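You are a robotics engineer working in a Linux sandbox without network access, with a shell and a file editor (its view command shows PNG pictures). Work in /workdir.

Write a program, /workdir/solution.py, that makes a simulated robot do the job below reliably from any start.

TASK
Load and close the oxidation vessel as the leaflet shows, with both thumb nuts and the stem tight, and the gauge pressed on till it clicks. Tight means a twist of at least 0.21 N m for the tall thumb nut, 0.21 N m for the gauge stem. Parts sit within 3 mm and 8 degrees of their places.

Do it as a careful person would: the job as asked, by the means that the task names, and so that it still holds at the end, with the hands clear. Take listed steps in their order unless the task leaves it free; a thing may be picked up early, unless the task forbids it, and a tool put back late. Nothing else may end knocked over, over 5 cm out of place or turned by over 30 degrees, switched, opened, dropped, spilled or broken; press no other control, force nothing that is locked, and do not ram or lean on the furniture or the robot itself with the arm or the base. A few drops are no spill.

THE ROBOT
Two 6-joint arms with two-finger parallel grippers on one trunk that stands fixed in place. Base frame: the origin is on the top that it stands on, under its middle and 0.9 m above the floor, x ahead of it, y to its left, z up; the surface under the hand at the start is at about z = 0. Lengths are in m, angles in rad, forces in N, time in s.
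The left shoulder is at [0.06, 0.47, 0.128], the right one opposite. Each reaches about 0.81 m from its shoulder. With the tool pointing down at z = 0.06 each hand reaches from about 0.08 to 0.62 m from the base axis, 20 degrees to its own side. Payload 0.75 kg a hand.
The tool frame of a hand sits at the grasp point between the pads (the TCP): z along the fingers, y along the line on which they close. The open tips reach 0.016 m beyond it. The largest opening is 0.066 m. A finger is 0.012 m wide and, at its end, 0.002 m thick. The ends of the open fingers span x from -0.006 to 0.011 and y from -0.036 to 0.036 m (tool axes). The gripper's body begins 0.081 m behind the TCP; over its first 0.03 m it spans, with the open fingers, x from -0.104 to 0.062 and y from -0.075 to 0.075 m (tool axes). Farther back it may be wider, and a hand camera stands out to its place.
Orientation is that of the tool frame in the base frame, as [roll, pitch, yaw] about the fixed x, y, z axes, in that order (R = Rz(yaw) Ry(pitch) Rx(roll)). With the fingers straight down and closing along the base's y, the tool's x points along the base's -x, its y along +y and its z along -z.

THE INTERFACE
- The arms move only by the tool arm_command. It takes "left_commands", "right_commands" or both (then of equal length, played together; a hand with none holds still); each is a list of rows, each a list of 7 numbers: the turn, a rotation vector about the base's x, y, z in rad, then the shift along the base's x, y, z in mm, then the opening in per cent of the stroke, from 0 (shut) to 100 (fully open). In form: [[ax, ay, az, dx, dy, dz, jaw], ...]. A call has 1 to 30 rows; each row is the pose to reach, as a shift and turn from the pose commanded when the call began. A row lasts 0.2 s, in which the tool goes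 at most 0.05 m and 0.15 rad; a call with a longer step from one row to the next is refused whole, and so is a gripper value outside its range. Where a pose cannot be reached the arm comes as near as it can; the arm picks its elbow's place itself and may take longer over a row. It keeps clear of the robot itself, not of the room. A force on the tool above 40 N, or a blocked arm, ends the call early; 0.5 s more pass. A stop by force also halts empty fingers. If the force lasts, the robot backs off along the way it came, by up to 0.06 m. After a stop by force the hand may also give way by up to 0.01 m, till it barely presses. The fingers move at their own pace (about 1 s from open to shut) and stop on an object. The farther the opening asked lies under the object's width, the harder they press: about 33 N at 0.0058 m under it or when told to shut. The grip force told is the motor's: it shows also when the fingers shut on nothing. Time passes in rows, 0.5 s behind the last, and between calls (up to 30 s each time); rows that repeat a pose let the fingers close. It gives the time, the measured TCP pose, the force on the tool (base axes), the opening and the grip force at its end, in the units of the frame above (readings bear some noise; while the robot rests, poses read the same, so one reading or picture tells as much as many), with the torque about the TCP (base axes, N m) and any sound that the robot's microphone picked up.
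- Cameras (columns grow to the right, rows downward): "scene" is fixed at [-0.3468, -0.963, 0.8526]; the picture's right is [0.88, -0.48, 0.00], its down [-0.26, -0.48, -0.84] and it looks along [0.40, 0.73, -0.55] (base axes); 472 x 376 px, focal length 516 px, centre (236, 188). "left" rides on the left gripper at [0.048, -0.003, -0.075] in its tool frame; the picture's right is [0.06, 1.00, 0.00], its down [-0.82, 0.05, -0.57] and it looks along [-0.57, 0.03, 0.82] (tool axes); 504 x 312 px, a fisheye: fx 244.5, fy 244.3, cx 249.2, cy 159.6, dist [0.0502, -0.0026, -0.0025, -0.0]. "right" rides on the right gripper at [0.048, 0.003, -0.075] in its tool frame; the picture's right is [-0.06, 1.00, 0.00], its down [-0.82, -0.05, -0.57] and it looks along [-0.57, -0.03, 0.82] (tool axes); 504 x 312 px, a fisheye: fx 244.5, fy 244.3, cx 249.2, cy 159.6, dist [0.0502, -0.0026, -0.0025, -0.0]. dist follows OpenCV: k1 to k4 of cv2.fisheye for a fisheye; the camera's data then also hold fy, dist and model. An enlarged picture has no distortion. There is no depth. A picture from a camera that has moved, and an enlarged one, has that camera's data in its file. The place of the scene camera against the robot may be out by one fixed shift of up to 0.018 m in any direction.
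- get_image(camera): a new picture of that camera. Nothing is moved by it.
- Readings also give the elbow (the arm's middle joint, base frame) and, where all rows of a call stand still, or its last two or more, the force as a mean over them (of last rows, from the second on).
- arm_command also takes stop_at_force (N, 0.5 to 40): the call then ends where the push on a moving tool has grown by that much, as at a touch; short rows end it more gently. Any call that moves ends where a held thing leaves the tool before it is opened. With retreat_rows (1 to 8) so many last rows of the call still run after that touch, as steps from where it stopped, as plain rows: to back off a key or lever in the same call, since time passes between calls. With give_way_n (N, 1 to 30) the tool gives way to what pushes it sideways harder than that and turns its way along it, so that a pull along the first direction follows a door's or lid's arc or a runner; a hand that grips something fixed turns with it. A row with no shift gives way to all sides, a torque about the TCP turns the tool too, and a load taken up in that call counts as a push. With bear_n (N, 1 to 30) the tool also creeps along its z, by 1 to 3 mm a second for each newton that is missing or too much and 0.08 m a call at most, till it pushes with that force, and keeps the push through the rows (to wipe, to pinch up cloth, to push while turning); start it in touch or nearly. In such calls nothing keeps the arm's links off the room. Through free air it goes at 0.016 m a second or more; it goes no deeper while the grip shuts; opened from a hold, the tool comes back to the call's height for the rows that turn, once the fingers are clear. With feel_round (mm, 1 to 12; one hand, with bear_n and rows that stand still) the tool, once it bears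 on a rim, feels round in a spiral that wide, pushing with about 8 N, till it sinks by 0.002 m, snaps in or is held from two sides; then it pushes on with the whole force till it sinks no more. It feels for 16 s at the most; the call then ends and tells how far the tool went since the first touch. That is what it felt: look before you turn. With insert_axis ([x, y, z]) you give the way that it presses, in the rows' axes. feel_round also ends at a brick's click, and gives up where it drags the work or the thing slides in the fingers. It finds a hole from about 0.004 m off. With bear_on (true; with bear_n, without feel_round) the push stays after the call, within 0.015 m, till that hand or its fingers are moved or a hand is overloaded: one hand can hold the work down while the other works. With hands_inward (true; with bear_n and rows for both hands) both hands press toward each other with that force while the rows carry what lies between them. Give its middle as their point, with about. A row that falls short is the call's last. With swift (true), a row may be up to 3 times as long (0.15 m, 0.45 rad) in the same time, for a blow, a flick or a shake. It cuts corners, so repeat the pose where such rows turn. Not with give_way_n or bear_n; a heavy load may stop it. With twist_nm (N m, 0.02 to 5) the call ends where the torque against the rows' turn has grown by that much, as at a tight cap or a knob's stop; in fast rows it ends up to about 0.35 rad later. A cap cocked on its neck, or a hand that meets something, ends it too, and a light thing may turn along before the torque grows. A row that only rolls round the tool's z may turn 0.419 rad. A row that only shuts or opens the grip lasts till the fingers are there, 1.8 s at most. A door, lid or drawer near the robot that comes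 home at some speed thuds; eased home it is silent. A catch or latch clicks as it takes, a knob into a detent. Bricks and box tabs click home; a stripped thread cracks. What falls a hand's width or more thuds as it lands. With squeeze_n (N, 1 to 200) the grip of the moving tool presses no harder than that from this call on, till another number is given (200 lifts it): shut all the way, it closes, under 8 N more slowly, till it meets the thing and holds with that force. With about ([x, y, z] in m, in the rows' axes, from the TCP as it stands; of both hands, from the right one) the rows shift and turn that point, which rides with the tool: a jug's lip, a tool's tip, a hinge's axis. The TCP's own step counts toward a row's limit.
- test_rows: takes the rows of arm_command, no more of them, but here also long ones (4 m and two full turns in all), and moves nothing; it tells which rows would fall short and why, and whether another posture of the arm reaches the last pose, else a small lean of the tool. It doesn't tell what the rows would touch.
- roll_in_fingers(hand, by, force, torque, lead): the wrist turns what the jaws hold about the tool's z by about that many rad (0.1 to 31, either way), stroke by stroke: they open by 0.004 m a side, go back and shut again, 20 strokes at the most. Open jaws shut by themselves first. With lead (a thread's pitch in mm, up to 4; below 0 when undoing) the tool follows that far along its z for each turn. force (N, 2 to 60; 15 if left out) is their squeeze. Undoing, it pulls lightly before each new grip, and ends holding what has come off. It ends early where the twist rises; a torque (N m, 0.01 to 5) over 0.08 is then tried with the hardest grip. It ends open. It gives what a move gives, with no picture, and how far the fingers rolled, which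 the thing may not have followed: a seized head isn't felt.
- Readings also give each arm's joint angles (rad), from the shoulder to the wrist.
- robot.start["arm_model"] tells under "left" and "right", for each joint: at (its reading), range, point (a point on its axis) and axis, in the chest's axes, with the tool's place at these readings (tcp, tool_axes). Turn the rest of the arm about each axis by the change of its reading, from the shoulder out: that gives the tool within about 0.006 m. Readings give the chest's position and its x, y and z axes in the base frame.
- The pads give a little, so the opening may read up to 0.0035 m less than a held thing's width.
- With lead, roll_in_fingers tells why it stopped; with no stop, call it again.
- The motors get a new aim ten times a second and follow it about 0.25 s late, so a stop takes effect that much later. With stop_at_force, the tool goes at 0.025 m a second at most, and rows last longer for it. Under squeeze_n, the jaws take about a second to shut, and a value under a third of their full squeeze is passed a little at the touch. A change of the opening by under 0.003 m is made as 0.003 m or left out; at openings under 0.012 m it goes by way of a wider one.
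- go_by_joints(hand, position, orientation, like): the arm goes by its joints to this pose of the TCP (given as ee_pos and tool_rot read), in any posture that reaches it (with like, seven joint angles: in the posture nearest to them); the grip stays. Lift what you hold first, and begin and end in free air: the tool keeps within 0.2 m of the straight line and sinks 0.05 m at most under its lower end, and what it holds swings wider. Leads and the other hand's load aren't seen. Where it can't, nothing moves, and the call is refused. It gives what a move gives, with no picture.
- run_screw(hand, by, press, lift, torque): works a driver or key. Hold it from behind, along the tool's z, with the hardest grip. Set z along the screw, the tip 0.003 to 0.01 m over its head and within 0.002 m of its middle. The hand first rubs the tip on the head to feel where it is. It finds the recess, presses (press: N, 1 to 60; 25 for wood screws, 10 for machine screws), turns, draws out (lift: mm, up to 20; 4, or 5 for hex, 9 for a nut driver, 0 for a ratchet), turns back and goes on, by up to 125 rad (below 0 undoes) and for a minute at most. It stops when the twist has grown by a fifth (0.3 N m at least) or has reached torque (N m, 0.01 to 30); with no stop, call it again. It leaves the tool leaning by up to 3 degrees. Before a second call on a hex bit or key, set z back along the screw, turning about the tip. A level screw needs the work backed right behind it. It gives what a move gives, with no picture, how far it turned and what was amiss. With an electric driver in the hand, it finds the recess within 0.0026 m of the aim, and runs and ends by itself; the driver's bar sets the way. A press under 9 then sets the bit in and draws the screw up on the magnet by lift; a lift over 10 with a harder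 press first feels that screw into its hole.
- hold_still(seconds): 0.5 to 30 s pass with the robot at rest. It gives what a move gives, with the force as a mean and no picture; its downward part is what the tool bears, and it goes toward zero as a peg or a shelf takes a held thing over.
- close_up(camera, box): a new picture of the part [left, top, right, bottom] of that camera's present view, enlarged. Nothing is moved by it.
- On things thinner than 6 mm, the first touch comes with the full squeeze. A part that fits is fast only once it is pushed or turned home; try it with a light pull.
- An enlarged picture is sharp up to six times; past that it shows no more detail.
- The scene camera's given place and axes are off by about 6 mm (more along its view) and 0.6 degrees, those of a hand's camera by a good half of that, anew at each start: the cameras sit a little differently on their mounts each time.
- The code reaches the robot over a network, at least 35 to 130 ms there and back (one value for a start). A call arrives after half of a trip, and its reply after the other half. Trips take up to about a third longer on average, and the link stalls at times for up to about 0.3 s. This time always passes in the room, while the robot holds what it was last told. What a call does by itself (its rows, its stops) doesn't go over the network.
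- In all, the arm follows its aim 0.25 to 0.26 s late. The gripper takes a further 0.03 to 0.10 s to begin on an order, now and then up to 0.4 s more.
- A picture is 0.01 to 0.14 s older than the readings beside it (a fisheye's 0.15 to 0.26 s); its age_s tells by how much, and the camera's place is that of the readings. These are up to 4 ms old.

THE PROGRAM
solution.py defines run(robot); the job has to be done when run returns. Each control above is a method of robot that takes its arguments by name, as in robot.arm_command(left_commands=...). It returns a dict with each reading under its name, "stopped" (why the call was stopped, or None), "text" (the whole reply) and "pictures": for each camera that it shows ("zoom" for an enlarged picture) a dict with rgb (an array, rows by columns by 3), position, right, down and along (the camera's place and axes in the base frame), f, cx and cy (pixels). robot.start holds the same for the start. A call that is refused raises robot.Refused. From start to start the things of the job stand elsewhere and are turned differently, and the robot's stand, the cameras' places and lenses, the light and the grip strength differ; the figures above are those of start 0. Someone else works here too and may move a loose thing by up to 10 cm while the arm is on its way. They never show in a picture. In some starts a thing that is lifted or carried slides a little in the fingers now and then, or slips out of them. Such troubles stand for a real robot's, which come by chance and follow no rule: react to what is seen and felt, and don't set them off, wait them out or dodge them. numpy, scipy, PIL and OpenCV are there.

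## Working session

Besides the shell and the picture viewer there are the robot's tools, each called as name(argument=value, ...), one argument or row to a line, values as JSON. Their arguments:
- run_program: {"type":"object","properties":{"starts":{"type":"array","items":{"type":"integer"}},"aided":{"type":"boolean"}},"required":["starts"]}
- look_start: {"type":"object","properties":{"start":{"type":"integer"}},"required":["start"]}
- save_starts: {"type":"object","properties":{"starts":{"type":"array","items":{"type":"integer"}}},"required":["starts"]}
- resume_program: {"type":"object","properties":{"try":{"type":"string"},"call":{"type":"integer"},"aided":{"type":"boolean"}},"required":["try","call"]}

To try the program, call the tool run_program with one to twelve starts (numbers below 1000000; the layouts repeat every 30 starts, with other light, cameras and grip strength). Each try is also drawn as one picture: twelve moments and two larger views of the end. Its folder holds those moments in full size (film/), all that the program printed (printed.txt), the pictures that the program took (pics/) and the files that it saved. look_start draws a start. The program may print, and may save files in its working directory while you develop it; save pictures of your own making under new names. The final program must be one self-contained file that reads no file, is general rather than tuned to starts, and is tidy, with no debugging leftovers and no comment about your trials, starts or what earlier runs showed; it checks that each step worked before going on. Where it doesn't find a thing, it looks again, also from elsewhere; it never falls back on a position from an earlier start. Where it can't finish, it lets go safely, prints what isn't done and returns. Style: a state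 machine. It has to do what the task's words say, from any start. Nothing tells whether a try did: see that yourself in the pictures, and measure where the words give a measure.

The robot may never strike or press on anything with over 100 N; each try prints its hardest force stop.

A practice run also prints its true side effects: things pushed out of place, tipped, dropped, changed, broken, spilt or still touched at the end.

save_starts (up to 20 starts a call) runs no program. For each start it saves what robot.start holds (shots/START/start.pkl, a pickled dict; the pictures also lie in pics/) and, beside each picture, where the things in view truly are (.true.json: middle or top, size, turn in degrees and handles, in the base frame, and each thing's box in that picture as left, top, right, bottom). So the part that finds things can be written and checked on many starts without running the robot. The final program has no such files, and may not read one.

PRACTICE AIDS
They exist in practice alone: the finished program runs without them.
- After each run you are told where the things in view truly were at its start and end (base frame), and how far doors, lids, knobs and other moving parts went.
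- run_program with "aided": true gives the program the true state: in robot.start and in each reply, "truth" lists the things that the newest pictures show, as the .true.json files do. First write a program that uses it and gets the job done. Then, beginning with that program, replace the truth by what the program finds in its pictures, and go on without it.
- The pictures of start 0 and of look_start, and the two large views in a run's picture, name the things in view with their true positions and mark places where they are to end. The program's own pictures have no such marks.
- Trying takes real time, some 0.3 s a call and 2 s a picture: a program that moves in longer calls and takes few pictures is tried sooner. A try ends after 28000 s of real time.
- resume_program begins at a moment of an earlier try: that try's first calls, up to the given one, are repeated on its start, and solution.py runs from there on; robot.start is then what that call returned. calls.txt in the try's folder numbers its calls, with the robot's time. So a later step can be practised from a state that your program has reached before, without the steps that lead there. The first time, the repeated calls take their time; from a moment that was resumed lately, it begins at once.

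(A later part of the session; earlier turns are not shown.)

run_program(
  starts=[125,126,127,128,129,130,131,132,133,134,135,136],
  aided=false,
)

```text
start 125: the program ran to its end; ended at 1463 s after 802 calls; force stops 0; side effects: none; picture: runs/044_start125/film.png
truly, at the start (base frame, m): glass liner middle [0.375, 0.165, 0.042], turned -98.0 degrees; copper coil middle [0.443, 0.132, 0.037], turned 28.0 degrees; white liner cover middle [0.376, 0.305, 0.009], turned -95.0 degrees; hold-down spring middle [0.522, 0.279, 0.008], turned 121.0 degrees; black seal ring middle [0.174, 0.1, 0.018], turned -105.0 degrees; steel vessel head middle [0.433, -0.224, 0.025], turned 58.0 degrees; steel washer middle [0.156, 0.033, 0.017], turned -105.0 degrees; steel washer middle [0.143, -0.016, 0.017], turned -105.0 degrees; copper gasket middle [0.296, -0.233, 0.017], turned -94.0 degrees; tall thumb nut middle [0.408, 0.051, 0.012], turned -175.0 degrees; tall thumb nut middle [0.303, -0.372, 0.014], turned 160.0 degrees; gauge stem middle [0.268, -0.04, 0.012], turned 63.0 degrees; pressure gauge middle [0.145, -0.317, 0.02], turned 153.0 degrees; rib board middle [0.159, 0.042, 0.008], turned -105.0 degrees; peg board middle [0.297, -0.222, 0.011], turned -94.0 degrees; leaflet middle [0.646, -0.089, 0.133], turned -89.0 degrees
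truly, at the end (base frame, m): glass liner middle [0.341, -0.029, 0.062], turned 0.0 degrees; copper coil middle [0.341, -0.03, 0.061], turned 80.0 degrees; white liner cover middle [0.34, -0.03, 0.11], turned 112.0 degrees; hold-down spring middle [0.34, -0.03, 0.118], turned 137.0 degrees; black seal ring middle [0.341, -0.029, 0.09], turned -154.0 degrees; steel vessel head middle [0.341, -0.031, 0.117], turned -90.0 degrees; steel washer middle [0.34, 0.032, 0.101], turned -150.0 degrees; steel washer middle [0.34, -0.092, 0.101], turned -12.0 degrees; copper gasket middle [0.341, -0.031, 0.133], turned 72.0 degrees; tall thumb nut middle [0.34, -0.092, 0.122], turned -86.0 degrees; tall thumb nut middle [0.34, 0.032, 0.122], turned 156.0 degrees; gauge stem middle [0.341, -0.031, 0.164], turned -48.0 degrees; pressure gauge middle [0.341, -0.031, 0.203], turned -169.0 degrees; steel ball pot middle [0.357, -0.652, 0.016], turned -78.0 degrees; black ball cup middle [0.25, -0.65, 0.006], turned -90.0 degrees; peg board middle [0.297, -0.222, 0.011], turned -94.0 degrees
check: the ring is not home
insert: the washer does not go in
insert: the washer does not go in
insert: the gasket does not go in
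lift: the gauge is not in the hand
reach: the fingers do not get round the gauge
The vessel is loaded and closed.

start 126: the program ran to its end; ended at 1502 s after 806 calls; force stops 0; side effects: none; picture: runs/044_start126/film.png
truly, at the start (base frame, m): glass liner middle [0.425, 0.021, 0.042], turned -149.0 degrees; copper coil middle [0.141, 0.324, 0.037], turned 58.0 degrees; white liner cover middle [0.349, 0.217, 0.009], turned -99.0 degrees; hold-down spring middle [0.315, 0.116, 0.008], turned -156.0 degrees; black seal ring middle [0.212, 0.173, 0.018], turned -117.0 degrees; steel vessel head middle [0.376, -0.211, 0.025], turned 12.0 degrees; steel washer middle [0.18, 0.111, 0.017], turned -117.0 degrees; steel washer middle [0.157, 0.066, 0.017], turned -117.0 degrees; copper gasket middle [0.245, -0.262, 0.017], turned -90.0 degrees; tall thumb nut middle [0.186, -0.262, 0.012], turned 35.0 degrees; tall thumb nut middle [0.424, -0.301, 0.014], turned 165.0 degrees; gauge stem middle [0.314, 0.065, 0.012], turned 133.0 degrees; pressure gauge middle [0.178, -0.35, 0.02], turned -175.0 degrees; peg board middle [0.245, -0.25, 0.011], turned -90.0 degrees; rib board middle [0.185, 0.12, 0.008], turned -117.0 degrees; leaflet middle [0.626, -0.21, 0.133], turned -93.0 degrees
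truly, at the end (base frame, m): glass liner middle [0.34, -0.03, 0.062], turned -162.0 degrees; copper coil middle [0.339, -0.03, 0.061], turned 178.0 degrees; white liner cover middle [0.339, -0.03, 0.11], turned -7.0 degrees; hold-down spring middle [0.339, -0.03, 0.118], turned -104.0 degrees; black seal ring middle [0.339, -0.031, 0.09], turned 109.0 degrees; steel vessel head middle [0.34, -0.029, 0.117], turned -90.0 degrees; steel washer middle [0.34, 0.033, 0.101], turned 162.0 degrees; steel washer middle [0.341, -0.092, 0.101], turned -12.0 degrees; copper gasket middle [0.34, -0.03, 0.133], turned 74.0 degrees; tall thumb nut middle [0.34, -0.092, 0.122], turned -144.0 degrees; tall thumb nut middle [0.34, 0.032, 0.122], turned 123.0 degrees; gauge stem middle [0.34, -0.029, 0.164], turned 89.0 degrees; pressure gauge middle [0.34, -0.03, 0.203], turned -39.0 degrees; steel ball pot middle [0.357, -0.652, 0.016], turned -78.0 degrees; black ball cup middle [0.25, -0.65, 0.006], turned -90.0 degrees; peg board middle [0.245, -0.25, 0.011], turned -90.0 degrees
check: the ring is not home
carry: the right arm was stopped: stopped in row 8 (right hand): the held thing left the tool; the commanded pose is now the measured one
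insert: the gasket does not go in
insert: the gasket does not go in
The vessel is loaded and closed.

start 127: the program ran to its end; ended at 1698 s after 874 calls; force stops 0; side effects: none; picture: runs/044_start127/film.png
truly, at the start (base frame, m): glass liner middle [0.54, 0.223, 0.042], turned -28.0 degrees; copper coil middle [0.346, 0.366, 0.037], turned 0.0 degrees; white liner cover middle [0.367, 0.28, 0.009], turned -92.0 degrees; hold-down spring middle [0.339, 0.194, 0.008], turned 78.0 degrees; black seal ring middle [0.191, 0.32, 0.018], turned -71.0 degrees; steel vessel head middle [0.336, -0.196, 0.025], turned 101.0 degrees; steel washer middle [0.213, 0.254, 0.017], turned -71.0 degrees; steel washer middle [0.23, 0.207, 0.017], turned -71.0 degrees; copper gasket middle [0.136, -0.121, 0.017], turned -113.0 degrees; tall thumb nut middle [0.356, -0.042, 0.012], turned -143.0 degrees; tall thumb nut middle [0.229, 0.085, 0.014], turned 153.0 degrees; gauge stem middle [0.415, 0.091, 0.012], turned -91.0 degrees; pressure gauge middle [0.066, -0.222, 0.02], turned 68.0 degrees; rib board middle [0.21, 0.264, 0.008], turned -71.0 degrees; peg board middle [0.141, -0.11, 0.011], turned -113.0 degrees; leaflet middle [0.664, -0.066, 0.133], turned -92.0 degrees
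truly, at the end (base frame, m): glass liner middle [0.34, 0.071, 0.062], turned -26.0 degrees; copper coil middle [0.34, 0.071, 0.061], turned 103.0 degrees; white liner cover middle [0.34, 0.071, 0.11], turned -4.0 degrees; hold-down spring middle [0.339, 0.07, 0.118], turned 80.0 degrees; black seal ring middle [0.34, 0.071, 0.09], turned 102.0 degrees; steel vessel head middle [0.34, 0.07, 0.117], turned 91.0 degrees; steel washer middle [0.34, 0.009, 0.101], turned 3.0 degrees; steel washer middle [0.339, 0.132, 0.101], turned -161.0 degrees; copper gasket middle [0.34, 0.071, 0.133], turned -152.0 degrees; tall thumb nut middle [0.34, 0.132, 0.122], turned -131.0 degrees; tall thumb nut middle [0.34, 0.008, 0.122], turned -167.0 degrees; gauge stem middle [0.34, 0.07, 0.164], turned 153.0 degrees; pressure gauge middle [0.34, 0.07, 0.203], turned 65.0 degrees; steel ball pot middle [0.357, -0.552, 0.016], turned -78.0 degrees; black ball cup middle [0.25, -0.55, 0.006], turned -90.0 degrees; bronze thrust disc middle [0.25, -0.65, 0.005], turned -90.0 degrees
check: the ring is not home
reach: the head is not where it was
insert: the gauge does not go in
insert: the gauge does not go in
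insert: the gauge does not go in
The vessel is loaded and closed.

start 128: the program ran to its end; ended at 1720 s after 897 calls; force stops 0; side effects: none; picture: runs/044_start128/film.png
truly, at the start (base frame, m): glass liner middle [0.266, 0.029, 0.042], turned -79.0 degrees; copper coil middle [0.489, 0.208, 0.037], turned 109.0 degrees; white liner cover middle [0.489, 0.09, 0.009], turned 90.0 degrees; hold-down spring middle [0.342, 0.22, 0.008], turned 24.0 degrees; black seal ring middle [0.169, 0.193, 0.018], turned -107.0 degrees; steel vessel head middle [0.414, -0.279, 0.025], turned -136.0 degrees; steel washer middle [0.148, 0.127, 0.017], turned -107.0 degrees; steel washer middle [0.133, 0.079, 0.017], turned -107.0 degrees; copper gasket middle [0.113, -0.151, 0.017], turned -76.0 degrees; tall thumb nut middle [0.377, 0.066, 0.012], turned -58.0 degrees; tall thumb nut middle [0.448, -0.082, 0.014], turned -25.0 degrees; gauge stem middle [0.382, -0.164, 0.012], turned 3.0 degrees; pressure gauge middle [0.283, -0.075, 0.02], turned 49.0 degrees; peg board middle [0.11, -0.139, 0.011], turned -76.0 degrees; rib board middle [0.151, 0.136, 0.008], turned -107.0 degrees; leaflet middle [0.646, -0.175, 0.133], turned -82.0 degrees
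truly, at the end (base frame, m): glass liner middle [0.339, -0.031, 0.062], turned 23.0 degrees; copper coil middle [0.34, -0.03, 0.061], turned 155.0 degrees; hold-down spring middle [0.339, -0.03, 0.118], turned 121.0 degrees; black seal ring middle [0.339, -0.031, 0.09], turned 107.0 degrees; steel vessel head middle [0.34, -0.03, 0.117], turned 90.0 degrees; steel washer middle [0.34, -0.092, 0.101], turned 173.0 degrees; steel washer middle [0.34, 0.032, 0.101], turned -167.0 degrees; tall thumb nut middle [0.34, -0.092, 0.122], turned -59.0 degrees; tall thumb nut middle [0.34, 0.032, 0.122], turned -169.0 degrees; gauge stem middle [0.34, -0.03, 0.164], turned -146.0 degrees; pressure gauge middle [0.34, -0.03, 0.203], turned 76.0 degrees; steel ball pot middle [0.357, -0.652, 0.016], turned -78.0 degrees; black ball cup middle [0.25, -0.65, 0.006], turned -90.0 degrees; computer mouse middle [0.08, 0.628, 0.019], turned -95.0 degrees; bronze thrust disc middle [0.25, -0.75, 0.005], turned -90.0 degrees
reach: the liner is not where it was
insert: the washer is not seen in the hand
insert: the gasket does not go in
The vessel is loaded and closed.

start 129: the program ran to its end; ended at 1444 s after 777 calls; force stops 0; side effects: none; picture: runs/044_start129/film.png
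truly, at the start (base frame, m): glass liner middle [0.263, 0.346, 0.042], turned 19.0 degrees; copper coil middle [0.302, 0.045, 0.037], turned 82.0 degrees; white liner cover middle [-0.007, 0.195, 0.009], turned 18.0 degrees; hold-down spring middle [0.208, 0.107, 0.008], turned -95.0 degrees; black seal ring middle [0.127, 0.221, 0.018], turned -87.0 degrees; steel vessel head middle [0.256, -0.227, 0.025], turned 6.0 degrees; steel washer middle [0.131, 0.151, 0.017], turned -87.0 degrees; steel washer middle [0.134, 0.101, 0.017], turned -87.0 degrees; copper gasket middle [0.018, -0.19, 0.017], turned -107.0 degrees; tall thumb nut middle [0.251, -0.311, 0.012], turned 133.0 degrees; tall thumb nut middle [0.12, -0.213, 0.014], turned -89.0 degrees; gauge stem middle [0.28, -0.065, 0.012], turned 63.0 degrees; pressure gauge middle [0.203, -0.124, 0.02], turned -57.0 degrees; leaflet middle [0.51, 0.019, 0.133], turned -74.0 degrees; rib board middle [0.13, 0.162, 0.008], turned -87.0 degrees; peg board middle [0.021, -0.178, 0.011], turned -107.0 degrees
truly, at the end (base frame, m): glass liner middle [0.189, 0.021, 0.062], turned 20.0 degrees; copper coil middle [0.189, 0.021, 0.061], turned 81.0 degrees; hold-down spring middle [0.19, 0.02, 0.118], turned -179.0 degrees; black seal ring middle [0.189, 0.021, 0.09], turned -84.0 degrees; steel vessel head middle [0.191, 0.021, 0.117], turned 90.0 degrees; steel washer middle [0.19, -0.041, 0.101], turned -28.0 degrees; steel washer middle [0.19, 0.081, 0.101], turned 168.0 degrees; tall thumb nut middle [0.19, -0.042, 0.122], turned 105.0 degrees; tall thumb nut middle [0.19, 0.082, 0.122], turned 163.0 degrees; gauge stem middle [0.191, 0.021, 0.164], turned 110.0 degrees; pressure gauge middle [0.191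, 0.021, 0.203], turned -132.0 degrees; steel ball pot middle [0.207, -0.602, 0.016], turned -78.0 degrees; leaflet middle [0.449, -0.75, 0.133], turned -90.0 degrees; black ball cup middle [0.1, -0.6, 0.006], turned -90.0 degrees
carry: the left arm was stopped: stopped in row 1 (left hand): the held thing left the tool; the commanded pose is now the measured one
carry: the right arm was stopped: stopped in row 5 (right hand): the held thing left the tool; the commanded pose is now the measured one
carry: the right arm was stopped: stopped in row 5 (right hand): the held thing left the tool; the commanded pose is now the measured one
The vessel is loaded and closed.

start 130: the program ran to its end; ended at 1360 s after 718 calls; force stops 0; side effects: none; picture: runs/044_start130/film.png
truly, at the start (base frame, m): glass liner middle [0.554, 0.194, 0.042], turned 155.0 degrees; copper coil middle [0.388, 0.066, 0.037], turned 55.0 degrees; white liner cover middle [0.409, 0.316, 0.009], turned 168.0 degrees; hold-down spring middle [0.058, 0.124, 0.008], turned -92.0 degrees; black seal ring middle [0.244, 0.272, 0.018], turned -56.0 degrees; steel vessel head middle [0.426, -0.336, 0.025], turned 39.0 degrees; steel washer middle [0.282, 0.214, 0.017], turned -56.0 degrees; steel washer middle [0.31, 0.172, 0.017], turned -56.0 degrees; copper gasket middle [0.133, -0.142, 0.017], turned -73.0 degrees; tall thumb nut middle [0.455, -0.046, 0.012], turned -156.0 degrees; tall thumb nut middle [0.366, -0.126, 0.014], turned 91.0 degrees; gauge stem middle [0.438, -0.195, 0.012], turned 159.0 degrees; pressure gauge middle [0.268, -0.011, 0.02], turned -147.0 degrees; rib board middle [0.277, 0.222, 0.008], turned -56.0 degrees; peg board middle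 [0.129, -0.131, 0.011], turned -73.0 degrees; leaflet middle [0.646, -0.142, 0.133], turned -83.0 degrees
truly, at the end (base frame, m): glass liner middle [0.341, -0.03, 0.062], turned 129.0 degrees; copper coil middle [0.34, -0.03, 0.061], turned 101.0 degrees; white liner cover middle [0.341, -0.03, 0.11], turned 18.0 degrees; hold-down spring middle [0.342, -0.031, 0.118], turned 27.0 degrees; black seal ring middle [0.342, -0.03, 0.09], turned 108.0 degrees; steel vessel head middle [0.34, -0.03, 0.117], turned -90.0 degrees; steel washer middle [0.341, 0.032, 0.101], turned -42.0 degrees; steel washer middle [0.34, -0.092, 0.101], turned -163.0 degrees; copper gasket middle [0.34, -0.031, 0.133], turned 75.0 degrees; tall thumb nut middle [0.34, -0.092, 0.122], turned -143.0 degrees; tall thumb nut middle [0.34, 0.032, 0.122], turned -139.0 degrees; gauge stem middle [0.34, -0.03, 0.164], turned 170.0 degrees; pressure gauge middle [0.34, -0.031, 0.203], turned -117.0 degrees; steel ball pot middle [0.357, -0.652, 0.016], turned -78.0 degrees; black ball cup middle [0.25, -0.65, 0.006], turned -90.0 degrees; rib board middle [0.275, 0.224, 0.008], turned -56.0 degrees
insert: the washer does not go in
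insert: the gasket does not go in
The vessel is loaded and closed.

start 131: the program ran to its end; ended at 1580 s after 817 calls; force stops 0; side effects: none; picture: runs/044_start131/film.png
truly, at the start (base frame, m): glass liner middle [0.491, 0.284, 0.042], turned -122.0 degrees; copper coil middle [0.468, 0.003, 0.037], turned 125.0 degrees; white liner cover middle [0.404, 0.076, 0.009], turned 74.0 degrees; hold-down spring middle [0.243, -0.003, 0.008], turned 61.0 degrees; black seal ring middle [0.153, 0.189, 0.018], turned -99.0 degrees; steel vessel head middle [0.407, -0.372, 0.025], turned -42.0 degrees; steel washer middle [0.142, 0.12, 0.017], turned -99.0 degrees; steel washer middle [0.134, 0.071, 0.017], turned -99.0 degrees; copper gasket middle [0.199, -0.236, 0.017], turned -70.0 degrees; tall thumb nut middle [0.37, -0.205, 0.012], turned 78.0 degrees; tall thumb nut middle [0.158, -0.13, 0.02], turned -170.0 degrees; gauge stem middle [0.273, -0.413, 0.012], turned -167.0 degrees; pressure gauge middle [0.391, -0.085, 0.02], turned -151.0 degrees; peg board middle [0.195, -0.225, 0.011], turned -70.0 degrees; rib board middle [0.144, 0.13, 0.008], turned -99.0 degrees; leaflet middle [0.66, -0.127, 0.133], turned -81.0 degrees
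truly, at the end (base frame, m): glass liner middle [0.341, -0.031, 0.062], turned 90.0 degrees; white liner cover middle [0.341, -0.031, 0.11], turned 106.0 degrees; hold-down spring middle [0.341, -0.031, 0.118], turned 51.0 degrees; black seal ring middle [0.341, -0.032, 0.09], turned 98.0 degrees; steel vessel head middle [0.34, -0.031, 0.117], turned 90.0 degrees; steel washer middle [0.34, -0.092, 0.101], turned -162.0 degrees; steel washer middle [0.34, 0.032, 0.101], turned -162.0 degrees; tall thumb nut middle [0.34, 0.032, 0.122], turned -179.0 degrees; tall thumb nut middle [0.34, -0.092, 0.122], turned -145.0 degrees; gauge stem middle [0.34, -0.031, 0.164], turned -75.0 degrees; pressure gauge middle [0.34, -0.031, 0.203], turned -47.0 degrees; steel ball pot middle [0.357, -0.652, 0.016], turned -78.0 degrees; black ball cup middle [0.25, -0.65, 0.006], turned -90.0 degrees; peg board middle [0.195, -0.225, 0.011], turned -70.0 degrees; computer mouse middle [0.08, 0.628, 0.019], turned -95.0 degrees; bronze thrust disc middle [0.25, -0.75, 0.005], turned -90.0 degrees
insert: the gasket does not go in
reach: the gauge is not where it was
insert: the gauge does not go in
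The vessel is loaded and closed.

start 132: the program ran to its end; ended at 1780 s after 899 calls; force stops 0; side effects: none; picture: runs/044_start132/film.png
truly, at the start (base frame, m): glass liner middle [0.234, 0.091, 0.042], turned 171.0 degrees; copper coil middle [0.487, 0.279, 0.037], turned -178.0 degrees; white liner cover middle [0.386, 0.034, 0.009], turned -170.0 degrees; hold-down spring middle [0.373, 0.191, 0.008], turned -20.0 degrees; black seal ring middle [0.095, 0.289, 0.018], turned -62.0 degrees; steel vessel head middle [0.372, -0.126, 0.025], turned -158.0 degrees; steel washer middle [0.127, 0.227, 0.017], turned -62.0 degrees; steel washer middle [0.151, 0.183, 0.017], turned -62.0 degrees; copper gasket middle [0.124, -0.199, 0.017], turned -112.0 degrees; tall thumb nut middle [0.16, 0.055, 0.012], turned 148.0 degrees; tall thumb nut middle [0.177, -0.018, 0.014], turned 158.0 degrees; gauge stem middle [0.328, 0.105, 0.012], turned -38.0 degrees; pressure gauge middle [0.39, -0.26, 0.02], turned -125.0 degrees; leaflet middle [0.591, -0.135, 0.133], turned -97.0 degrees; rib board middle [0.123, 0.236, 0.008], turned -62.0 degrees; peg board middle [0.129, -0.187, 0.011], turned -112.0 degrees
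truly, at the end (base frame, m): glass liner middle [0.29, 0.02, 0.062], turned 173.0 degrees; copper coil middle [0.289, 0.02, 0.061], turned 152.0 degrees; white liner cover middle [0.289, 0.02, 0.11], turned 175.0 degrees; hold-down spring middle [0.289, 0.02, 0.118], turned 163.0 degrees; black seal ring middle [0.29, 0.02, 0.09], turned 90.0 degrees; steel vessel head middle [0.29, 0.02, 0.117], turned 90.0 degrees; steel washer middle [0.291, 0.082, 0.101], turned 13.0 degrees; steel washer middle [0.291, -0.042, 0.101], turned 167.0 degrees; tall thumb nut middle [0.29, 0.082, 0.122], turned -174.0 degrees; tall thumb nut middle [0.29, -0.042, 0.122], turned -165.0 degrees; gauge stem middle [0.29, 0.02, 0.164], turned 155.0 degrees; pressure gauge middle [0.29, 0.019, 0.203], turned -153.0 degrees; steel ball pot middle [0.307, -0.602, 0.016], turned -78.0 degrees; black ball cup middle [0.2, -0.6, 0.006], turned -90.0 degrees; bronze thrust disc middle [0.2, -0.7, 0.005], turned -90.0 degrees; rib board middle [0.119, 0.244, 0.008], turned -62.0 degrees
insert: the washer does not go in
insert: the washer does not go in
insert: the washer does not go in
check: the washer is not on its seat
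The vessel is loaded and closed.

start 133: the program ran to its end; ended at 1438 s after 770 calls; force stops 0; side effects: none; picture: runs/044_start133/film.png
truly, at the start (base frame, m): glass liner middle [0.335, 0.248, 0.042], turned 68.0 degrees; copper coil middle [0.393, 0.095, 0.037], turned 149.0 degrees; white liner cover middle [0.345, -0.104, 0.009], turned 39.0 degrees; hold-down spring middle [0.016, 0.223, 0.008], turned 126.0 degrees; black seal ring middle [0.162, 0.316, 0.018], turned -61.0 degrees; steel vessel head middle [0.362, -0.272, 0.025], turned -85.0 degrees; steel washer middle [0.196, 0.255, 0.017], turned -61.0 degrees; steel washer middle [0.22, 0.211, 0.017], turned -61.0 degrees; copper gasket middle [0.145, -0.162, 0.017], turned -90.0 degrees; tall thumb nut middle [0.246, -0.047, 0.012], turned 42.0 degrees; tall thumb nut middle [0.313, 0.122, 0.014], turned -71.0 degrees; gauge stem middle [0.142, 0.018, 0.012], turned 172.0 degrees; pressure gauge middle [0.137, -0.3, 0.02], turned -72.0 degrees; leaflet middle [0.536, 0.038, 0.133], turned -90.0 degrees; peg board middle [0.145, -0.15, 0.011], turned -90.0 degrees; rib board middle [0.191, 0.264, 0.008], turned -61.0 degrees
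truly, at the end (base frame, m): glass liner middle [0.239, 0.07, 0.062], turned 144.0 degrees; copper coil middle [0.239, 0.07, 0.061], turned 155.0 degrees; white liner cover middle [0.239, 0.07, 0.11], turned 16.0 degrees; black seal ring middle [0.239, 0.071, 0.09], turned -56.0 degrees; steel vessel head middle [0.24, 0.07, 0.117], turned -90.0 degrees; steel washer middle [0.24, 0.007, 0.101], turned -178.0 degrees; steel washer middle [0.24, 0.132, 0.101], turned -45.0 degrees; tall thumb nut middle [0.24, 0.008, 0.122], turned -155.0 degrees; tall thumb nut middle [0.24, 0.132, 0.122], turned -174.0 degrees; gauge stem middle [0.24, 0.07, 0.164], turned 153.0 degrees; pressure gauge middle [0.24, 0.069, 0.203], turned -131.0 degrees; steel ball pot middle [0.257, -0.552, 0.016], turned -78.0 degrees; black ball cup middle [0.15, -0.55, 0.006], turned -90.0 degrees; leaflet middle [0.499, -0.7, 0.133], turned -90.0 degrees; rib board middle [0.191, 0.264, 0.008], turned -61.0 degrees; bronze thrust disc middle [0.15, -0.65, 0.005], turned -90.0 degrees
check: the ring is not home
insert: the gauge does not go in
insert: the gauge does not go in
The vessel is loaded and closed.

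start 134: the program ran to its end; ended at 1769 s after 939 calls; force stops 0; side effects: none; picture: runs/044_start134/film.png
truly, at the start (base frame, m): glass liner middle [0.609, 0.181, 0.042], turned -3.0 degrees; copper coil middle [0.136, 0.297, 0.037], turned 163.0 degrees; white liner cover middle [0.527, 0.311, 0.009], turned -33.0 degrees; hold-down spring middle [0.491, -0.044, 0.008], turned 1.0 degrees; black seal ring middle [0.361, 0.19, 0.018], turned -128.0 degrees; steel vessel head middle [0.408, -0.188, 0.025], turned -104.0 degrees; steel washer middle [0.318, 0.135, 0.017], turned -128.0 degrees; steel washer middle [0.287, 0.096, 0.017], turned -128.0 degrees; copper gasket middle [0.157, -0.226, 0.017], turned -97.0 degrees; tall thumb nut middle [0.498, -0.286, 0.012], turned -87.0 degrees; tall thumb nut middle [0.434, -0.03, 0.014], turned -77.0 degrees; gauge stem middle [0.291, -0.104, 0.012], turned 99.0 degrees; pressure gauge middle [0.179, -0.157, 0.028], turned -9.0 degrees; rib board middle [0.324, 0.143, 0.008], turned -128.0 degrees; peg board middle [0.159, -0.215, 0.011], turned -97.0 degrees; leaflet middle [0.635, -0.085, 0.133], turned -91.0 degrees
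truly, at the end (base frame, m): glass liner middle [0.339, -0.03, 0.062], turned -49.0 degrees; copper coil middle [0.339, -0.031, 0.061], turned 59.0 degrees; white liner cover middle [0.339, -0.03, 0.11], turned -2.0 degrees; black seal ring middle [0.339, -0.029, 0.09], turned 111.0 degrees; steel vessel head middle [0.339, -0.03, 0.117], turned 90.0 degrees; steel washer middle [0.34, -0.091, 0.101], turned -179.0 degrees; steel washer middle [0.34, 0.032, 0.101], turned -177.0 degrees; tall thumb nut middle [0.34, -0.092, 0.122], turned -167.0 degrees; tall thumb nut middle [0.34, 0.032, 0.122], turned 176.0 degrees; gauge stem middle [0.339, -0.03, 0.164], turned -176.0 degrees; pressure gauge middle [0.339, -0.03, 0.204], turned -113.0 degrees; steel ball pot middle [0.357, -0.652, 0.016], turned -78.0 degrees; black ball cup middle [0.25, -0.65, 0.006], turned -90.0 degrees; computer mouse middle [0.08, 0.628, 0.019], turned -95.0 degrees; bronze thrust disc middle [0.25, -0.75, 0.005], turned -90.0 degrees; peg board middle [0.159, -0.215, 0.011], turned -97.0 degrees
insert: the washer does not go in
insert: the washer does not go in
insert: the washer does not go in
insert: the washer is not seen in the hand
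insert: the gasket does not go in
insert: the gasket does not go in
lift: the stem is not in the hand
tighten: the stem is not in the hand
The vessel is loaded and closed.

start 135: the program ran to its end; ended at 1489 s after 797 calls; force stops 0; side effects: none; picture: runs/044_start135/film.png
truly, at the start (base frame, m): glass liner middle [0.54, 0.235, 0.042], turned 69.0 degrees; copper coil middle [0.211, 0.447, 0.037], turned -146.0 degrees; white liner cover middle [0.382, 0.357, 0.009], turned 137.0 degrees; hold-down spring middle [0.396, 0.107, 0.008], turned -173.0 degrees; black seal ring middle [0.261, 0.321, 0.018], turned -83.0 degrees; steel vessel head middle [0.331, -0.202, 0.025], turned -93.0 degrees; steel washer middle [0.271, 0.252, 0.017], turned -83.0 degrees; steel washer middle [0.277, 0.202, 0.017], turned -83.0 degrees; copper gasket middle [0.154, -0.151, 0.017], turned -113.0 degrees; tall thumb nut middle [0.172, -0.093, 0.02], turned -16.0 degrees; tall thumb nut middle [0.332, -0.071, 0.014], turned 95.0 degrees; gauge stem middle [0.424, -0.176, 0.012], turned 74.0 degrees; pressure gauge middle [0.473, -0.009, 0.02], turned 176.0 degrees; rib board middle [0.269, 0.262, 0.008], turned -83.0 degrees; peg board middle [0.159, -0.14, 0.011], turned -113.0 degrees; leaflet middle [0.649, -0.095, 0.133], turned -80.0 degrees
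truly, at the end (base frame, m): glass liner middle [0.34, 0.07, 0.062], turned 125.0 degrees; copper coil middle [0.339, 0.07, 0.061], turned -143.0 degrees; white liner cover middle [0.34, 0.07, 0.11], turned -132.0 degrees; hold-down spring middle [0.339, 0.071, 0.118], turned -160.0 degrees; black seal ring middle [0.34, 0.07, 0.09], turned 96.0 degrees; steel vessel head middle [0.34, 0.069, 0.117], turned -90.0 degrees; steel washer middle [0.34, 0.008, 0.101], turned -12.0 degrees; steel washer middle [0.34, 0.132, 0.101], turned 173.0 degrees; copper gasket middle [0.34, 0.069, 0.133], turned -22.0 degrees; tall thumb nut middle [0.34, 0.008, 0.122], turned -171.0 degrees; tall thumb nut middle [0.34, 0.132, 0.122], turned -140.0 degrees; gauge stem middle [0.34, 0.069, 0.164], turned 138.0 degrees; pressure gauge middle [0.34, 0.069, 0.203], turned 178.0 degrees; steel ball pot middle [0.357, -0.552, 0.016], turned -78.0 degrees; black ball cup middle [0.25, -0.55, 0.006], turned -90.0 degrees; bronze thrust disc middle [0.25, -0.65, 0.005], turned -90.0 degrees
reach: the liner is not where it was
check: the ring is not home
reach: the nut is not where it was
The vessel is loaded and closed.

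start 136: the program ran to its end; ended at 1253 s after 701 calls; force stops 0; side effects: none; picture: runs/044_start136/film.png
truly, at the start (base frame, m): glass liner middle [0.359, 0.121, 0.042], turned 174.0 degrees; copper coil middle [0.23, 0.238, 0.037], turned 85.0 degrees; white liner cover middle [0.348, 0.017, 0.009], turned 133.0 degrees; hold-down spring middle [0.219, -0.035, 0.008], turned 55.0 degrees; black seal ring middle [0.116, 0.145, 0.018], turned -93.0 degrees; steel vessel head middle [0.306, -0.263, 0.025], turned 87.0 degrees; steel washer middle [0.112, 0.075, 0.017], turned -93.0 degrees; steel washer middle [0.109, 0.025, 0.017], turned -93.0 degrees; copper gasket middle [0.191, -0.253, 0.017], turned -92.0 degrees; tall thumb nut middle [0.413, -0.074, 0.012], turned -84.0 degrees; tall thumb nut middle [0.174, -0.328, 0.02], turned -32.0 degrees; gauge stem middle [0.259, -0.411, 0.012], turned 156.0 degrees; pressure gauge middle [0.1, -0.223, 0.02], turned 30.0 degrees; peg board middle [0.191, -0.241, 0.011], turned -92.0 degrees; leaflet middle [0.575, -0.055, 0.133], turned -83.0 degrees; rib board middle [0.113, 0.085, 0.008], turned -93.0 degrees
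truly, at the end (base frame, m): glass liner middle [0.289, -0.03, 0.062], turned -97.0 degrees; copper coil middle [0.29, -0.031, 0.061], turned 180.0 degrees; white liner cover middle [0.289, -0.03, 0.11], turned -139.0 degrees; hold-down spring middle [0.288, -0.03, 0.118], turned 55.0 degrees; black seal ring middle [0.29, -0.031, 0.09], turned 117.0 degrees; steel vessel head middle [0.29, -0.03, 0.117], turned 90.0 degrees; steel washer middle [0.29, 0.032, 0.101], turned 175.0 degrees; steel washer middle [0.29, -0.091, 0.101], turned 31.0 degrees; copper gasket middle [0.29, -0.03, 0.133], turned 102.0 degrees; tall thumb nut middle [0.29, 0.032, 0.122], turned -139.0 degrees; tall thumb nut middle [0.29, -0.092, 0.122], turned 83.0 degrees; gauge stem middle [0.29, -0.03, 0.164], turned -42.0 degrees; pressure gauge middle [0.29, -0.03, 0.203], turned 134.0 degrees; steel ball pot middle [0.307, -0.652, 0.016], turned -78.0 degrees; black ball cup middle [0.2, -0.65, 0.006], turned -90.0 degrees; peg board middle [0.191, -0.241, 0.011], turned -92.0 degrees
The vessel is loaded and closed.
```

```bash
cd /workdir && ls runs/044_start128 runs/044_start128/film | head -50; ls runs/044_start128/pics | wc -l; cat dev/raw.py; sed -n 1,12p runs/044_start128/calls.txt | cut -c1-260
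```

```text
runs/044_start128:
calls.txt
film
film.png
pics
printed.txt
solution.py

runs/044_start128/film:
00_0s.png
01_50s.png
02_107s.png
03_184s.png
04_262s.png
05_407s.png
06_564s.png
07_870s.png
08_1021s.png
09_1194s.png
10_1478s.png
11_1720s.png
504
# raw.py RUN cols width calls... : montage of the program's pictures
import sys,glob,cv2,os
sys.path.insert(0,'/workdir/dev'); from mont import mont
R=sorted(glob.glob('/workdir/runs/%s*'%sys.argv[1]))[-1]; ims=[]
C=[l.split()[0] for l in open(R+'/calls.txt') if 'close_up' in l]; F=sorted(glob.glob(R+'/pics/*_zoom.png'),key=lambda f:int(os.path.basename(f).split('_')[0]))
print(len(C),len(F)); M=dict(zip(C,F))
for n in sys.argv[4:]:
    im=cv2.imread(M[n]); cv2.putText(im,n,(5,25),0,.9,(0,0,255),2); ims.append(im)
mont(ims,'/workdir/view/m.png',int(sys.argv[2]),w=int(sys.argv[3]))
1 3.9 s arm_command
2 6.8 s arm_command
3 6.9 s close_up
4 9.0 s arm_command
5 9.1 s close_up
6 12.6 s arm_command
7 12.7 s close_up
8 14.7 s arm_command
9 14.8 s close_up
10 16.7 s arm_command
11 16.8 s close_up
12 18.8 s arm_command
```

View /workdir/runs/044_start134/film.png

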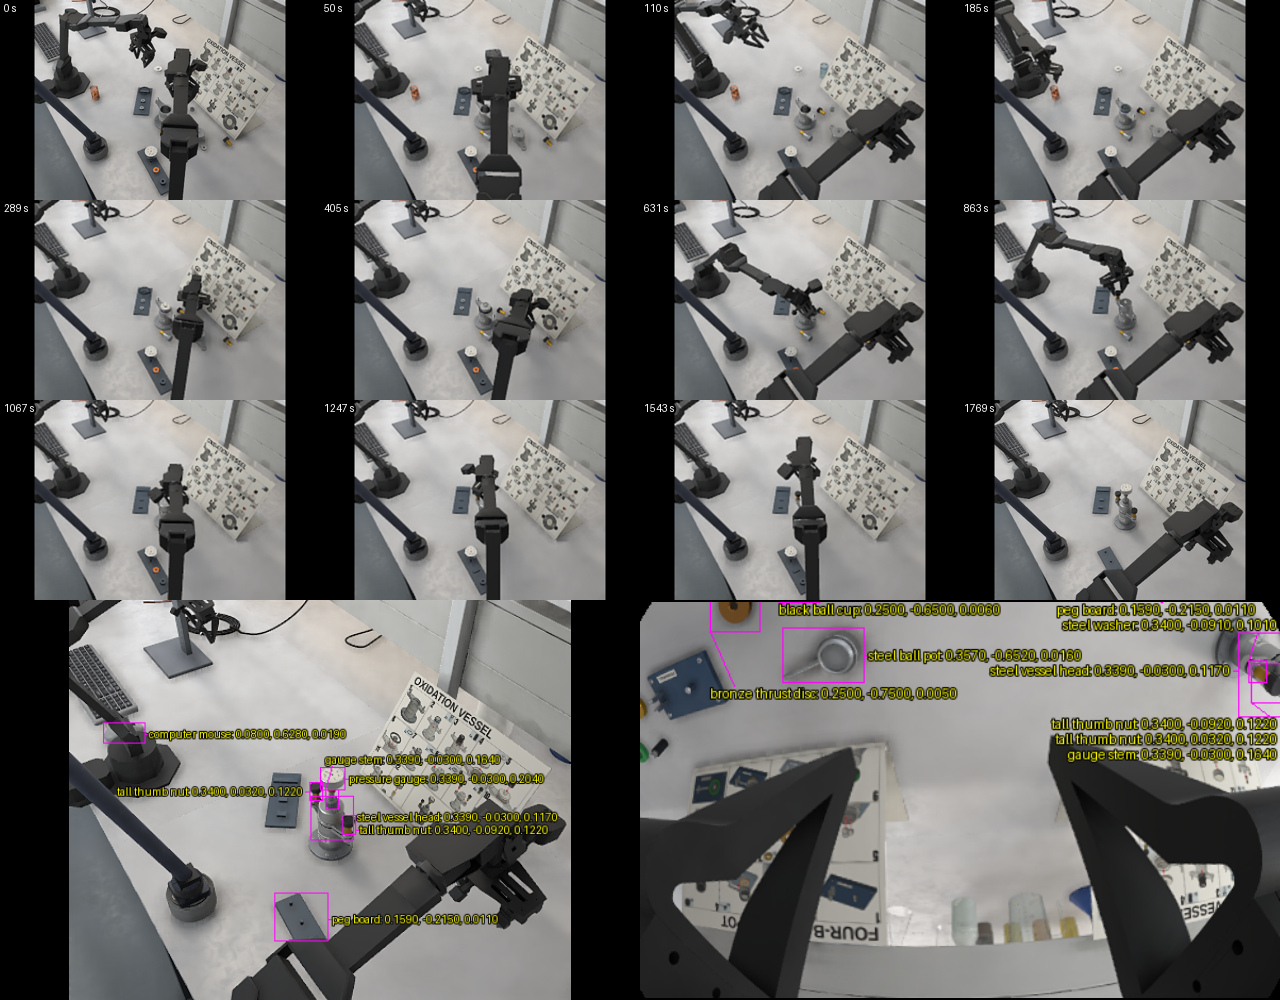

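```bash
cd /workdir
cp /tmp/final_044.py notes/final_044.py; cp -r src notes/src_044
cat dev/flat.py; cat dev/ins.py; cat exp/hooks.py; grep -n "log(" src/80_job.py src/60_scene.py | cut -c1-220
```

```text
import re,glob,sys,os,numpy as np
rows=[]
for R in sorted(glob.glob('/workdir/runs/0%s_start*'%sys.argv[1])):
    if not os.path.exists(R+'/log.txt'): continue
    L=open(R+'/log.txt').read()
    for m in re.finditer(r'\[(\d+) \d+\] STATE lift (washer|gasket) (\w+)\n',L):
        pre=L[:m.start()]; pre=pre[pre.rfind('PLAN'):]; post=L[m.end():]; e=re.search(r'STATE plan',post); post=post[:e.start()] if e else post
        g=re.findall(r'grasp depth \[(.*?)\]',pre); h=re.search(r'held (\S+) \[(.*?)\]',post)
        if not h: continue
        grip=re.search(r'\((.*?)\) tilt (\S+)',pre)
        lo=re.findall(r'lowered \[(.*?)\] wanted (\S+) (\S+)',post)
        print(os.path.basename(R)[1:].replace('_start','/'),m[1],m[2][0],grip[1].split(',')[-1],grip[2],'| miss %.1f (%d) held %.1f |'%(float(g[-1].split()[2]),len(g),float(h[2].split()[2])),' ; '.join('%.1f z%.1f/%.1f l%.0f'%(np.hypot(*map(float,a.split()[:2])),float(a.split()[2]),float(b),float(c)) for a,b,c in lo),'BAD' if 'not on its seat' in post or 'revisit' in post else '')
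import sys,glob,re,numpy as np
R={}
for f in sorted(sum([glob.glob('/workdir/runs/%s_*/log.txt'%r) for r in sys.argv[1].split(',')],[])):
    L=open(f).read().split('\n'); st=re.search(r'start(\d+)',f)[1]; last=None; V=None
    for l in L:
        m=re.search(r'TRUTH check head \[\(\[([^\]]*)\]',l)
        if m: V=np.array(eval(m[1]))
        m=re.search(r'\] miss \[([^\]]*)\]',l)
        if m: miss=-np.array(m[1].split(),float)
        m=re.search(r'lowered \[([^\]]*)\] wanted (\S+) \S+ (.*)',l)
        if m: last=(np.array(m[1].split(),float),float(m[2]),eval(m[3]))
        m=re.search(r'TRUTH insert (\w+) (.*)',l)
        if m and last and re.search(sys.argv[2],m[1]):
            T=eval(m[2]); s=''
            if V is not None and T:
                d=min((np.array(t[0])-V-[0,y,0] for t in T for y in(0,.062,-.062) if t[2]>.095),key=lambda d:np.hypot(*d[:2]),default=None); s='' if d is None else '%d,%d'%tuple((d[:2]*1000).round())
            R.setdefault(m[1],[]).append('%s:%.1f>%.1f/%.1f(%s)F%.0f'%(st,np.hypot(*miss[:2]),np.hypot(*last[0][:2]),last[0][2]-last[1],s,last[2][2]))
for k,v in R.items(): print(k,' '.join(v))
import pickle,base64,time,os,io,traceback
np.set_printoptions(precision=2,suppress=True,linewidth=200)
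DEV=dict(n=0,calls=0,log=open('log.txt','w'),robot=None,clock=0,job=None)
def log(*a): print('[%d %.0f]'%(DEV['calls'],DEV['clock']),*[round(x,4) if isinstance(x,float) else x for x in a],file=DEV['log'],flush=True)
class Spy:
    def __init__(s,robot): s.robot=robot; s.start=robot.start; s.Refused=robot.Refused; s.truth={}; s.latest={}; s.keys=set(robot.start); s.note(robot.start)
    def note(s,r):
        seen={}
        for t in r.get('truth',[]): seen.setdefault(t['name'],[]).append(t)
        s.truth.update(seen); s.latest=seen; DEV['clock']=r.get('clock',DEV['clock'])
    def __getattr__(s,name):
        def call(**k):
            try: r=getattr(s.robot,name)(**k)
            except s.Refused as e: DEV['calls']+=1; log('REFUSED',name,e); raise
            DEV['calls']+=1; s.note(r)
            if r.get('stopped'): log('STOP',name,r['stopped'])
            for key,val in r.items():
                if key not in s.keys and 'mean force' not in key and 'joints allow' not in key and 'of its own' not in key and 'stops so far' not in key and key not in('fingers rolled','strokes','stopped','text','truth'): log('NOTE',name,key,val)
            return r
        return call
NAMES={'liner':'glass liner','coil':'copper coil','cover':'white liner cover','spring':'hold-down spring','ring':'black seal ring','head':'steel vessel head','washer':'steel washer','nut':'tall thumb nut','gasket':'copper gasket','stem':'gauge stem','gauge':'pressure gauge'}
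def tz(name): return [(t['centre'],t['tilt'],t['foot_top_z'][0],t['yaw']) for t in DEV['robot'].latest.get(NAMES[name],[])]
def shape_name(shape): return next((k for k,v in globals().items() if v is shape),'mix')
_fit=fit
def fit(view,shape,guesses,stiffness,others=(),tries=4):
    f=_fit(view,shape,guesses,stiffness,others,tries)
    if tries>2:
        DEV['n']+=1; nm='f%03d_%s'%(DEV['n'],shape_name(shape)); os.makedirs('fits',exist_ok=True)
        g=min(guesses,key=lambda g:np.linalg.norm(turn_vector(f.pose.R@g.R.T)))
        log(' ',nm,'q %.2f n %d'%(f.quality,f.count),'p',np.round(f.pose.p*1000,1),'d',np.round((f.pose.at(shape.middle)-g.at(shape.middle))*1000,1),'lean %.1f'%np.degrees(f.pose.lean))
        P=lambda p:(p.p,p.R)
        pickle.dump(dict(png=cv2.imencode('.jpg',view.rgb,[1,95])[1],f=view.f,centre=view.centre,free=np.packbits(view.free),camera=P(view.camera),shape=shape_name(shape),bodies=shape.bodies,guesses=[P(g) for g in guesses],stiffness=stiffness,others=[(o.bodies,P(p)) for o,p in others],pose=P(f.pose),quality=f.quality,truth=DEV['robot'].latest,state=DEV['job'].state.__name__),open('fits/%s.pkl'%nm,'wb'))
    return f
def shared(): return {**{k:v for k,v in globals().items() if isinstance(v,Shape) or isinstance(v,type) and v.__module__==Pose.__module__},**{'K'+k:v for k,v in KINDS.items()},'robot':DEV['robot'],'refused':DEV['robot'].Refused}
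def dumps(job):
    ids={id(v):k for k,v in shared().items()}
    class P(pickle.Pickler):
        def persistent_id(s,o):
            if id(o) in ids: return ids[id(o)]
            if isinstance(o,dict) and 'rgb' in o: return ('pic',{k:v for k,v in o.items() if k!='rgb'},cv2.imencode('.jpg',o['rgb'],[1,93])[1])
    for a in job.arms: a.reply={k:v for k,v in a.reply.items() if k not in('pictures','truth')}
    b=io.BytesIO(); P(b).dump((DEV['calls'],job)); return b.getvalue()
def loads(blob):
    S=shared()
    class U(pickle.Unpickler):
        def persistent_load(s,k): return S[k] if isinstance(k,str) else {**k[1],'rgb':cv2.imdecode(k[2],1)}
    return U(io.BytesIO(blob)).load()
_follow=Arm.follow
def follow(self,poses,*a,**k):
    q0=self.q; ok=_follow(self,poses,*a,**k); g=poses[-1]; e=turn_vector(self.pose.R@g.R.T)
    if np.linalg.norm(e)>.05: log('      big miss',self.side,((self.pose.p-g.p)*1000).round(1),np.degrees(e).round(1),'q0',q0.round(2),'q',self.q.round(2),'dq',((self.q-self.joints(g))*1000).round())
    return ok
Arm.follow=follow
def watch(name):
    state=getattr(Job,name)
    @functools.wraps(state)
    def watched(self):
        os.makedirs('cp',exist_ok=True); p=self.part; tag='%04d_%s_%s'%(DEV['calls'],name,p.name if p else '')
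        if name not in('choose','release'): open('cp/%s.pkl'%tag,'wb').write(dumps(self))
        if name!='choose': log('STATE',name,p and p.name,self.arm and self.arm.side)
        if DEV.get('until') and DEV['until'](self,name): return None
        try: nxt=state(self)
        except Trouble as e: log('TROUBLE',name,e,p and tz(p.name)); raise
        if name=='plan': m=self.move; log('PLAN %.2f'%m.score,m.arm.side,m.hold.grip,'tilt %.0f'%np.degrees(m.hold.tilt),m.arm.joints(p.pose@m.hold),m.rest and (m.rest.p*1000,np.degrees(m.rest.lean).round()))
        if name in('check','reach','find','examine','insert'): log('TRUTH',name,p.name,tz(p.name))
        return nxt
    setattr(Job,name,watched)
for _n in 'survey calibrate take_stock choose find examine plan reach lift set_down carry align insert screw tighten press release check revisit recover give_up clear_hands report'.split(): watch(_n)
def run(robot):
    r=DEV['robot']=Spy(robot)
    if robot.start['clock']>.01 and 'STATES' in globals(): DEV['calls'],job=loads(base64.b64decode(STATES[-1]))
    else: job=Job(r)
    DEV['job']=job
    if 'prepare' in globals(): prepare(job)
    try: job.run()
    except Exception: log('CRASH',traceback.format_exc()); print(traceback.format_exc()[-600:])
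    if 'afterwards' in globals(): afterwards(job)
src/80_job.py:110:        log("stroke", part.turns_left, arm.twist, arm.pose.p * 1000, arm.opening, arm.reply[arm.side + "_wrist_force"], [t[3] for t in tz(part.name)])
src/80_job.py:234:            log("grasp miss", miss * 1000, near)
src/80_job.py:244:            log("grasp depth", miss * 1000)
src/80_job.py:257:        log("closed", arm.opening, arm.reply[arm.side + "_grip_force"])
src/80_job.py:269:        log("held", arm.opening, part.in_hand.at(hold.centre) * 1000, np.degrees(turn_vector(part.in_hand.R @ hold.R)))
src/80_job.py:279:            log("setting", self.held.p, np.degrees(np.linalg.norm(turn_vector(level))))
src/80_job.py:286:        log("set", self.held.p, np.degrees(self.held.lean))
src/80_job.py:312:            log("miss", miss * 1000, np.degrees(askew))
src/80_job.py:329:                log("lowered", (self.held.p - part.seat(self.base).p) * 1000, "wanted", height * 1000, np.degrees(self.held.lean), arm.reply[arm.side + "_wrist_force"])
src/80_job.py:372:                log("PRESS", force, arm.reply[arm.side + "_wrist_force"], arm.pose.p * 1000, tz(part.name))
src/60_scene.py:73:                log("located", name, round(score, 2), part.middle, np.degrees(pose.lean).round())
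src/60_scene.py:98:        log("  candidates", [round(found[0], 2) for found in sorted(tried, key=lambda found: -found[0])[:6]])
src/60_scene.py:188:        log("inspect", part.name, found.quality, there, found.pose.p * 1000, np.degrees(found.pose.lean))
```

```bash
cd /workdir && export OMP_NUM_THREADS=1 OPENBLAS_NUM_THREADS=1; python3 dev/flat.py 43 2>&1 | cut -c1-220 | head -70
```

```text
43/114 241 w  3.5 0 | miss 1.1 (1) held 11.0 | 1.2 z3.8/4.2 l0 
43/114 269 w  3.5 -15 | miss 1.5 (1) held 9.5 | 0.5 z6.5/5.5 l0 
43/114 525 g  3.5 0 | miss 0.4 (2) held 12.2 | 0.8 z8.1/3.5 l0 ; 1.3 z8.5/3.6 l1 ; 0.1 z4.8/3.8 l0 
43/115 268 w  3.5 0 | miss -0.7 (1) held 10.4 | 0.4 z5.6/4.8 l0 
43/115 291 w  3.5 -15 | miss -0.6 (1) held 10.2 | 1.3 z6.7/5.6 l0 
43/115 562 g  3.5 -15 | miss 1.0 (1) held 12.6 | 0.9 z4.6/3.5 l1 
43/116 222 w  3.5 0 | miss 0.6 (1) held 11.7 | 0.5 z3.6/3.5 l1 
43/116 242 w  3.5 -15 | miss 0.4 (1) held 11.9 | 1.3 z4.3/3.6 l0 
43/116 532 g  3.5 0 | miss 1.1 (1) held 12.9 | 0.3 z5.3/3.5 l1 
43/117 233 w  3.5 0 | miss 1.0 (1) held 11.6 | 0.8 z4.1/3.6 l1 
43/117 262 w  3.5 -15 | miss 0.8 (1) held 10.8 | 0.7 z5.4/4.6 l0 
43/117 536 g  3.5 0 | miss -0.2 (3) held 12.5 | 0.5 z2.9/3.5 l0 
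43/118 264 w  3.5 0 | miss 0.8 (1) held 12.4 | 0.2 z5.7/3.5 l5 
43/118 287 w  3.5 -15 | miss -0.4 (1) held 10.8 | 0.6 z5.4/4.3 l0 
43/118 552 g  3.5 0 | miss 0.5 (1) held 7.6 | 0.4 z7.2/7.7 l1 
43/119 275 w  3.5 0 | miss 1.0 (1) held 12.0 | 0.7 z3.7/3.5 l1 
43/119 297 w  3.5 -15 | miss -0.4 (2) held 9.6 | 0.5 z6.7/6.0 l0 
43/119 569 g  3.5 -30 | miss 0.9 (1) held 12.6 | 1.2 z7.2/3.5 l8 ; 0.7 z8.2/3.5 l3 ; 0.7 z4.4/3.9 l1 
43/120 235 w  3.5 0 | miss -0.1 (2) held 10.9 | 0.8 z5.0/4.5 l0 
43/120 261 w  3.5 -15 | miss 0.4 (2) held 10.7 | 0.3 z5.5/4.3 l0 
43/120 560 g  3.5 0 | miss 1.3 (1) held 12.7 | 0.5 z4.8/3.5 l1 
43/121 270 w  3.5 0 | miss 0.5 (1) held 10.5 | 0.9 z5.7/4.7 l0 
43/121 293 w  3.5 -15 | miss -1.0 (2) held 9.5 | 1.7 z9.5/5.4 l1 ; 1.0 z5.0/4.1 l1 
43/121 625 g  3.5 0 | miss -0.5 (2) held 11.7 | 0.7 z5.0/3.5 l0 
43/122 227 w  3.5 0 | miss -0.2 (2) held 10.9 | 0.1 z4.3/4.4 l0 
43/122 250 w  3.5 -15 | miss 1.0 (1) held 11.1 | 2.5 z7.0/4.0 l5 
43/122 516 g  3.5 0 | miss 1.2 (1) held 12.6 | 0.4 z7.0/3.5 l0 ; 0.7 z7.4/3.5 l1 ; 0.6 z5.2/3.5 l1 
43/123 245 w  3.5 0 | miss 0.9 (2) held 11.8 | 0.8 z6.2/3.7 l14 ; 0.4 z3.8/3.5 l0 
43/123 289 w  3.5 0 | miss -1.3 (2) held 9.9 | 0.5 z5.7/5.6 l0 
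43/123 579 g  3.5 0 | miss -0.8 (2) held 10.9 | 1.1 z3.9/4.4 l1 
43/124 283 w  3.5 -15 | miss 1.3 (1) held 12.0 | 0.8 z4.1/3.7 l0 
43/124 304 w  3.5 -15 | miss 1.2 (1) held 10.3 | 0.5 z6.2/4.6 l0 
43/124 580 g  3.5 -15 | miss -0.6 (2) held 10.9 | 0.5 z4.9/3.9 l0 
43/143 246 w  3.5 0 | miss -0.8 (2) held 10.6 | 0.4 z3.6/4.6 l1 
43/143 273 w  3.5 15 | miss 0.2 (1) held 10.7 | 0.4 z6.8/3.5 l0 ; 1.3 z8.0/3.7 l0 ; 0.6 z5.0/3.5 l1 
43/143 583 g  3.5 0 | miss -1.5 (1) held 11.4 | 0.6 z4.0/3.9 l1 
```

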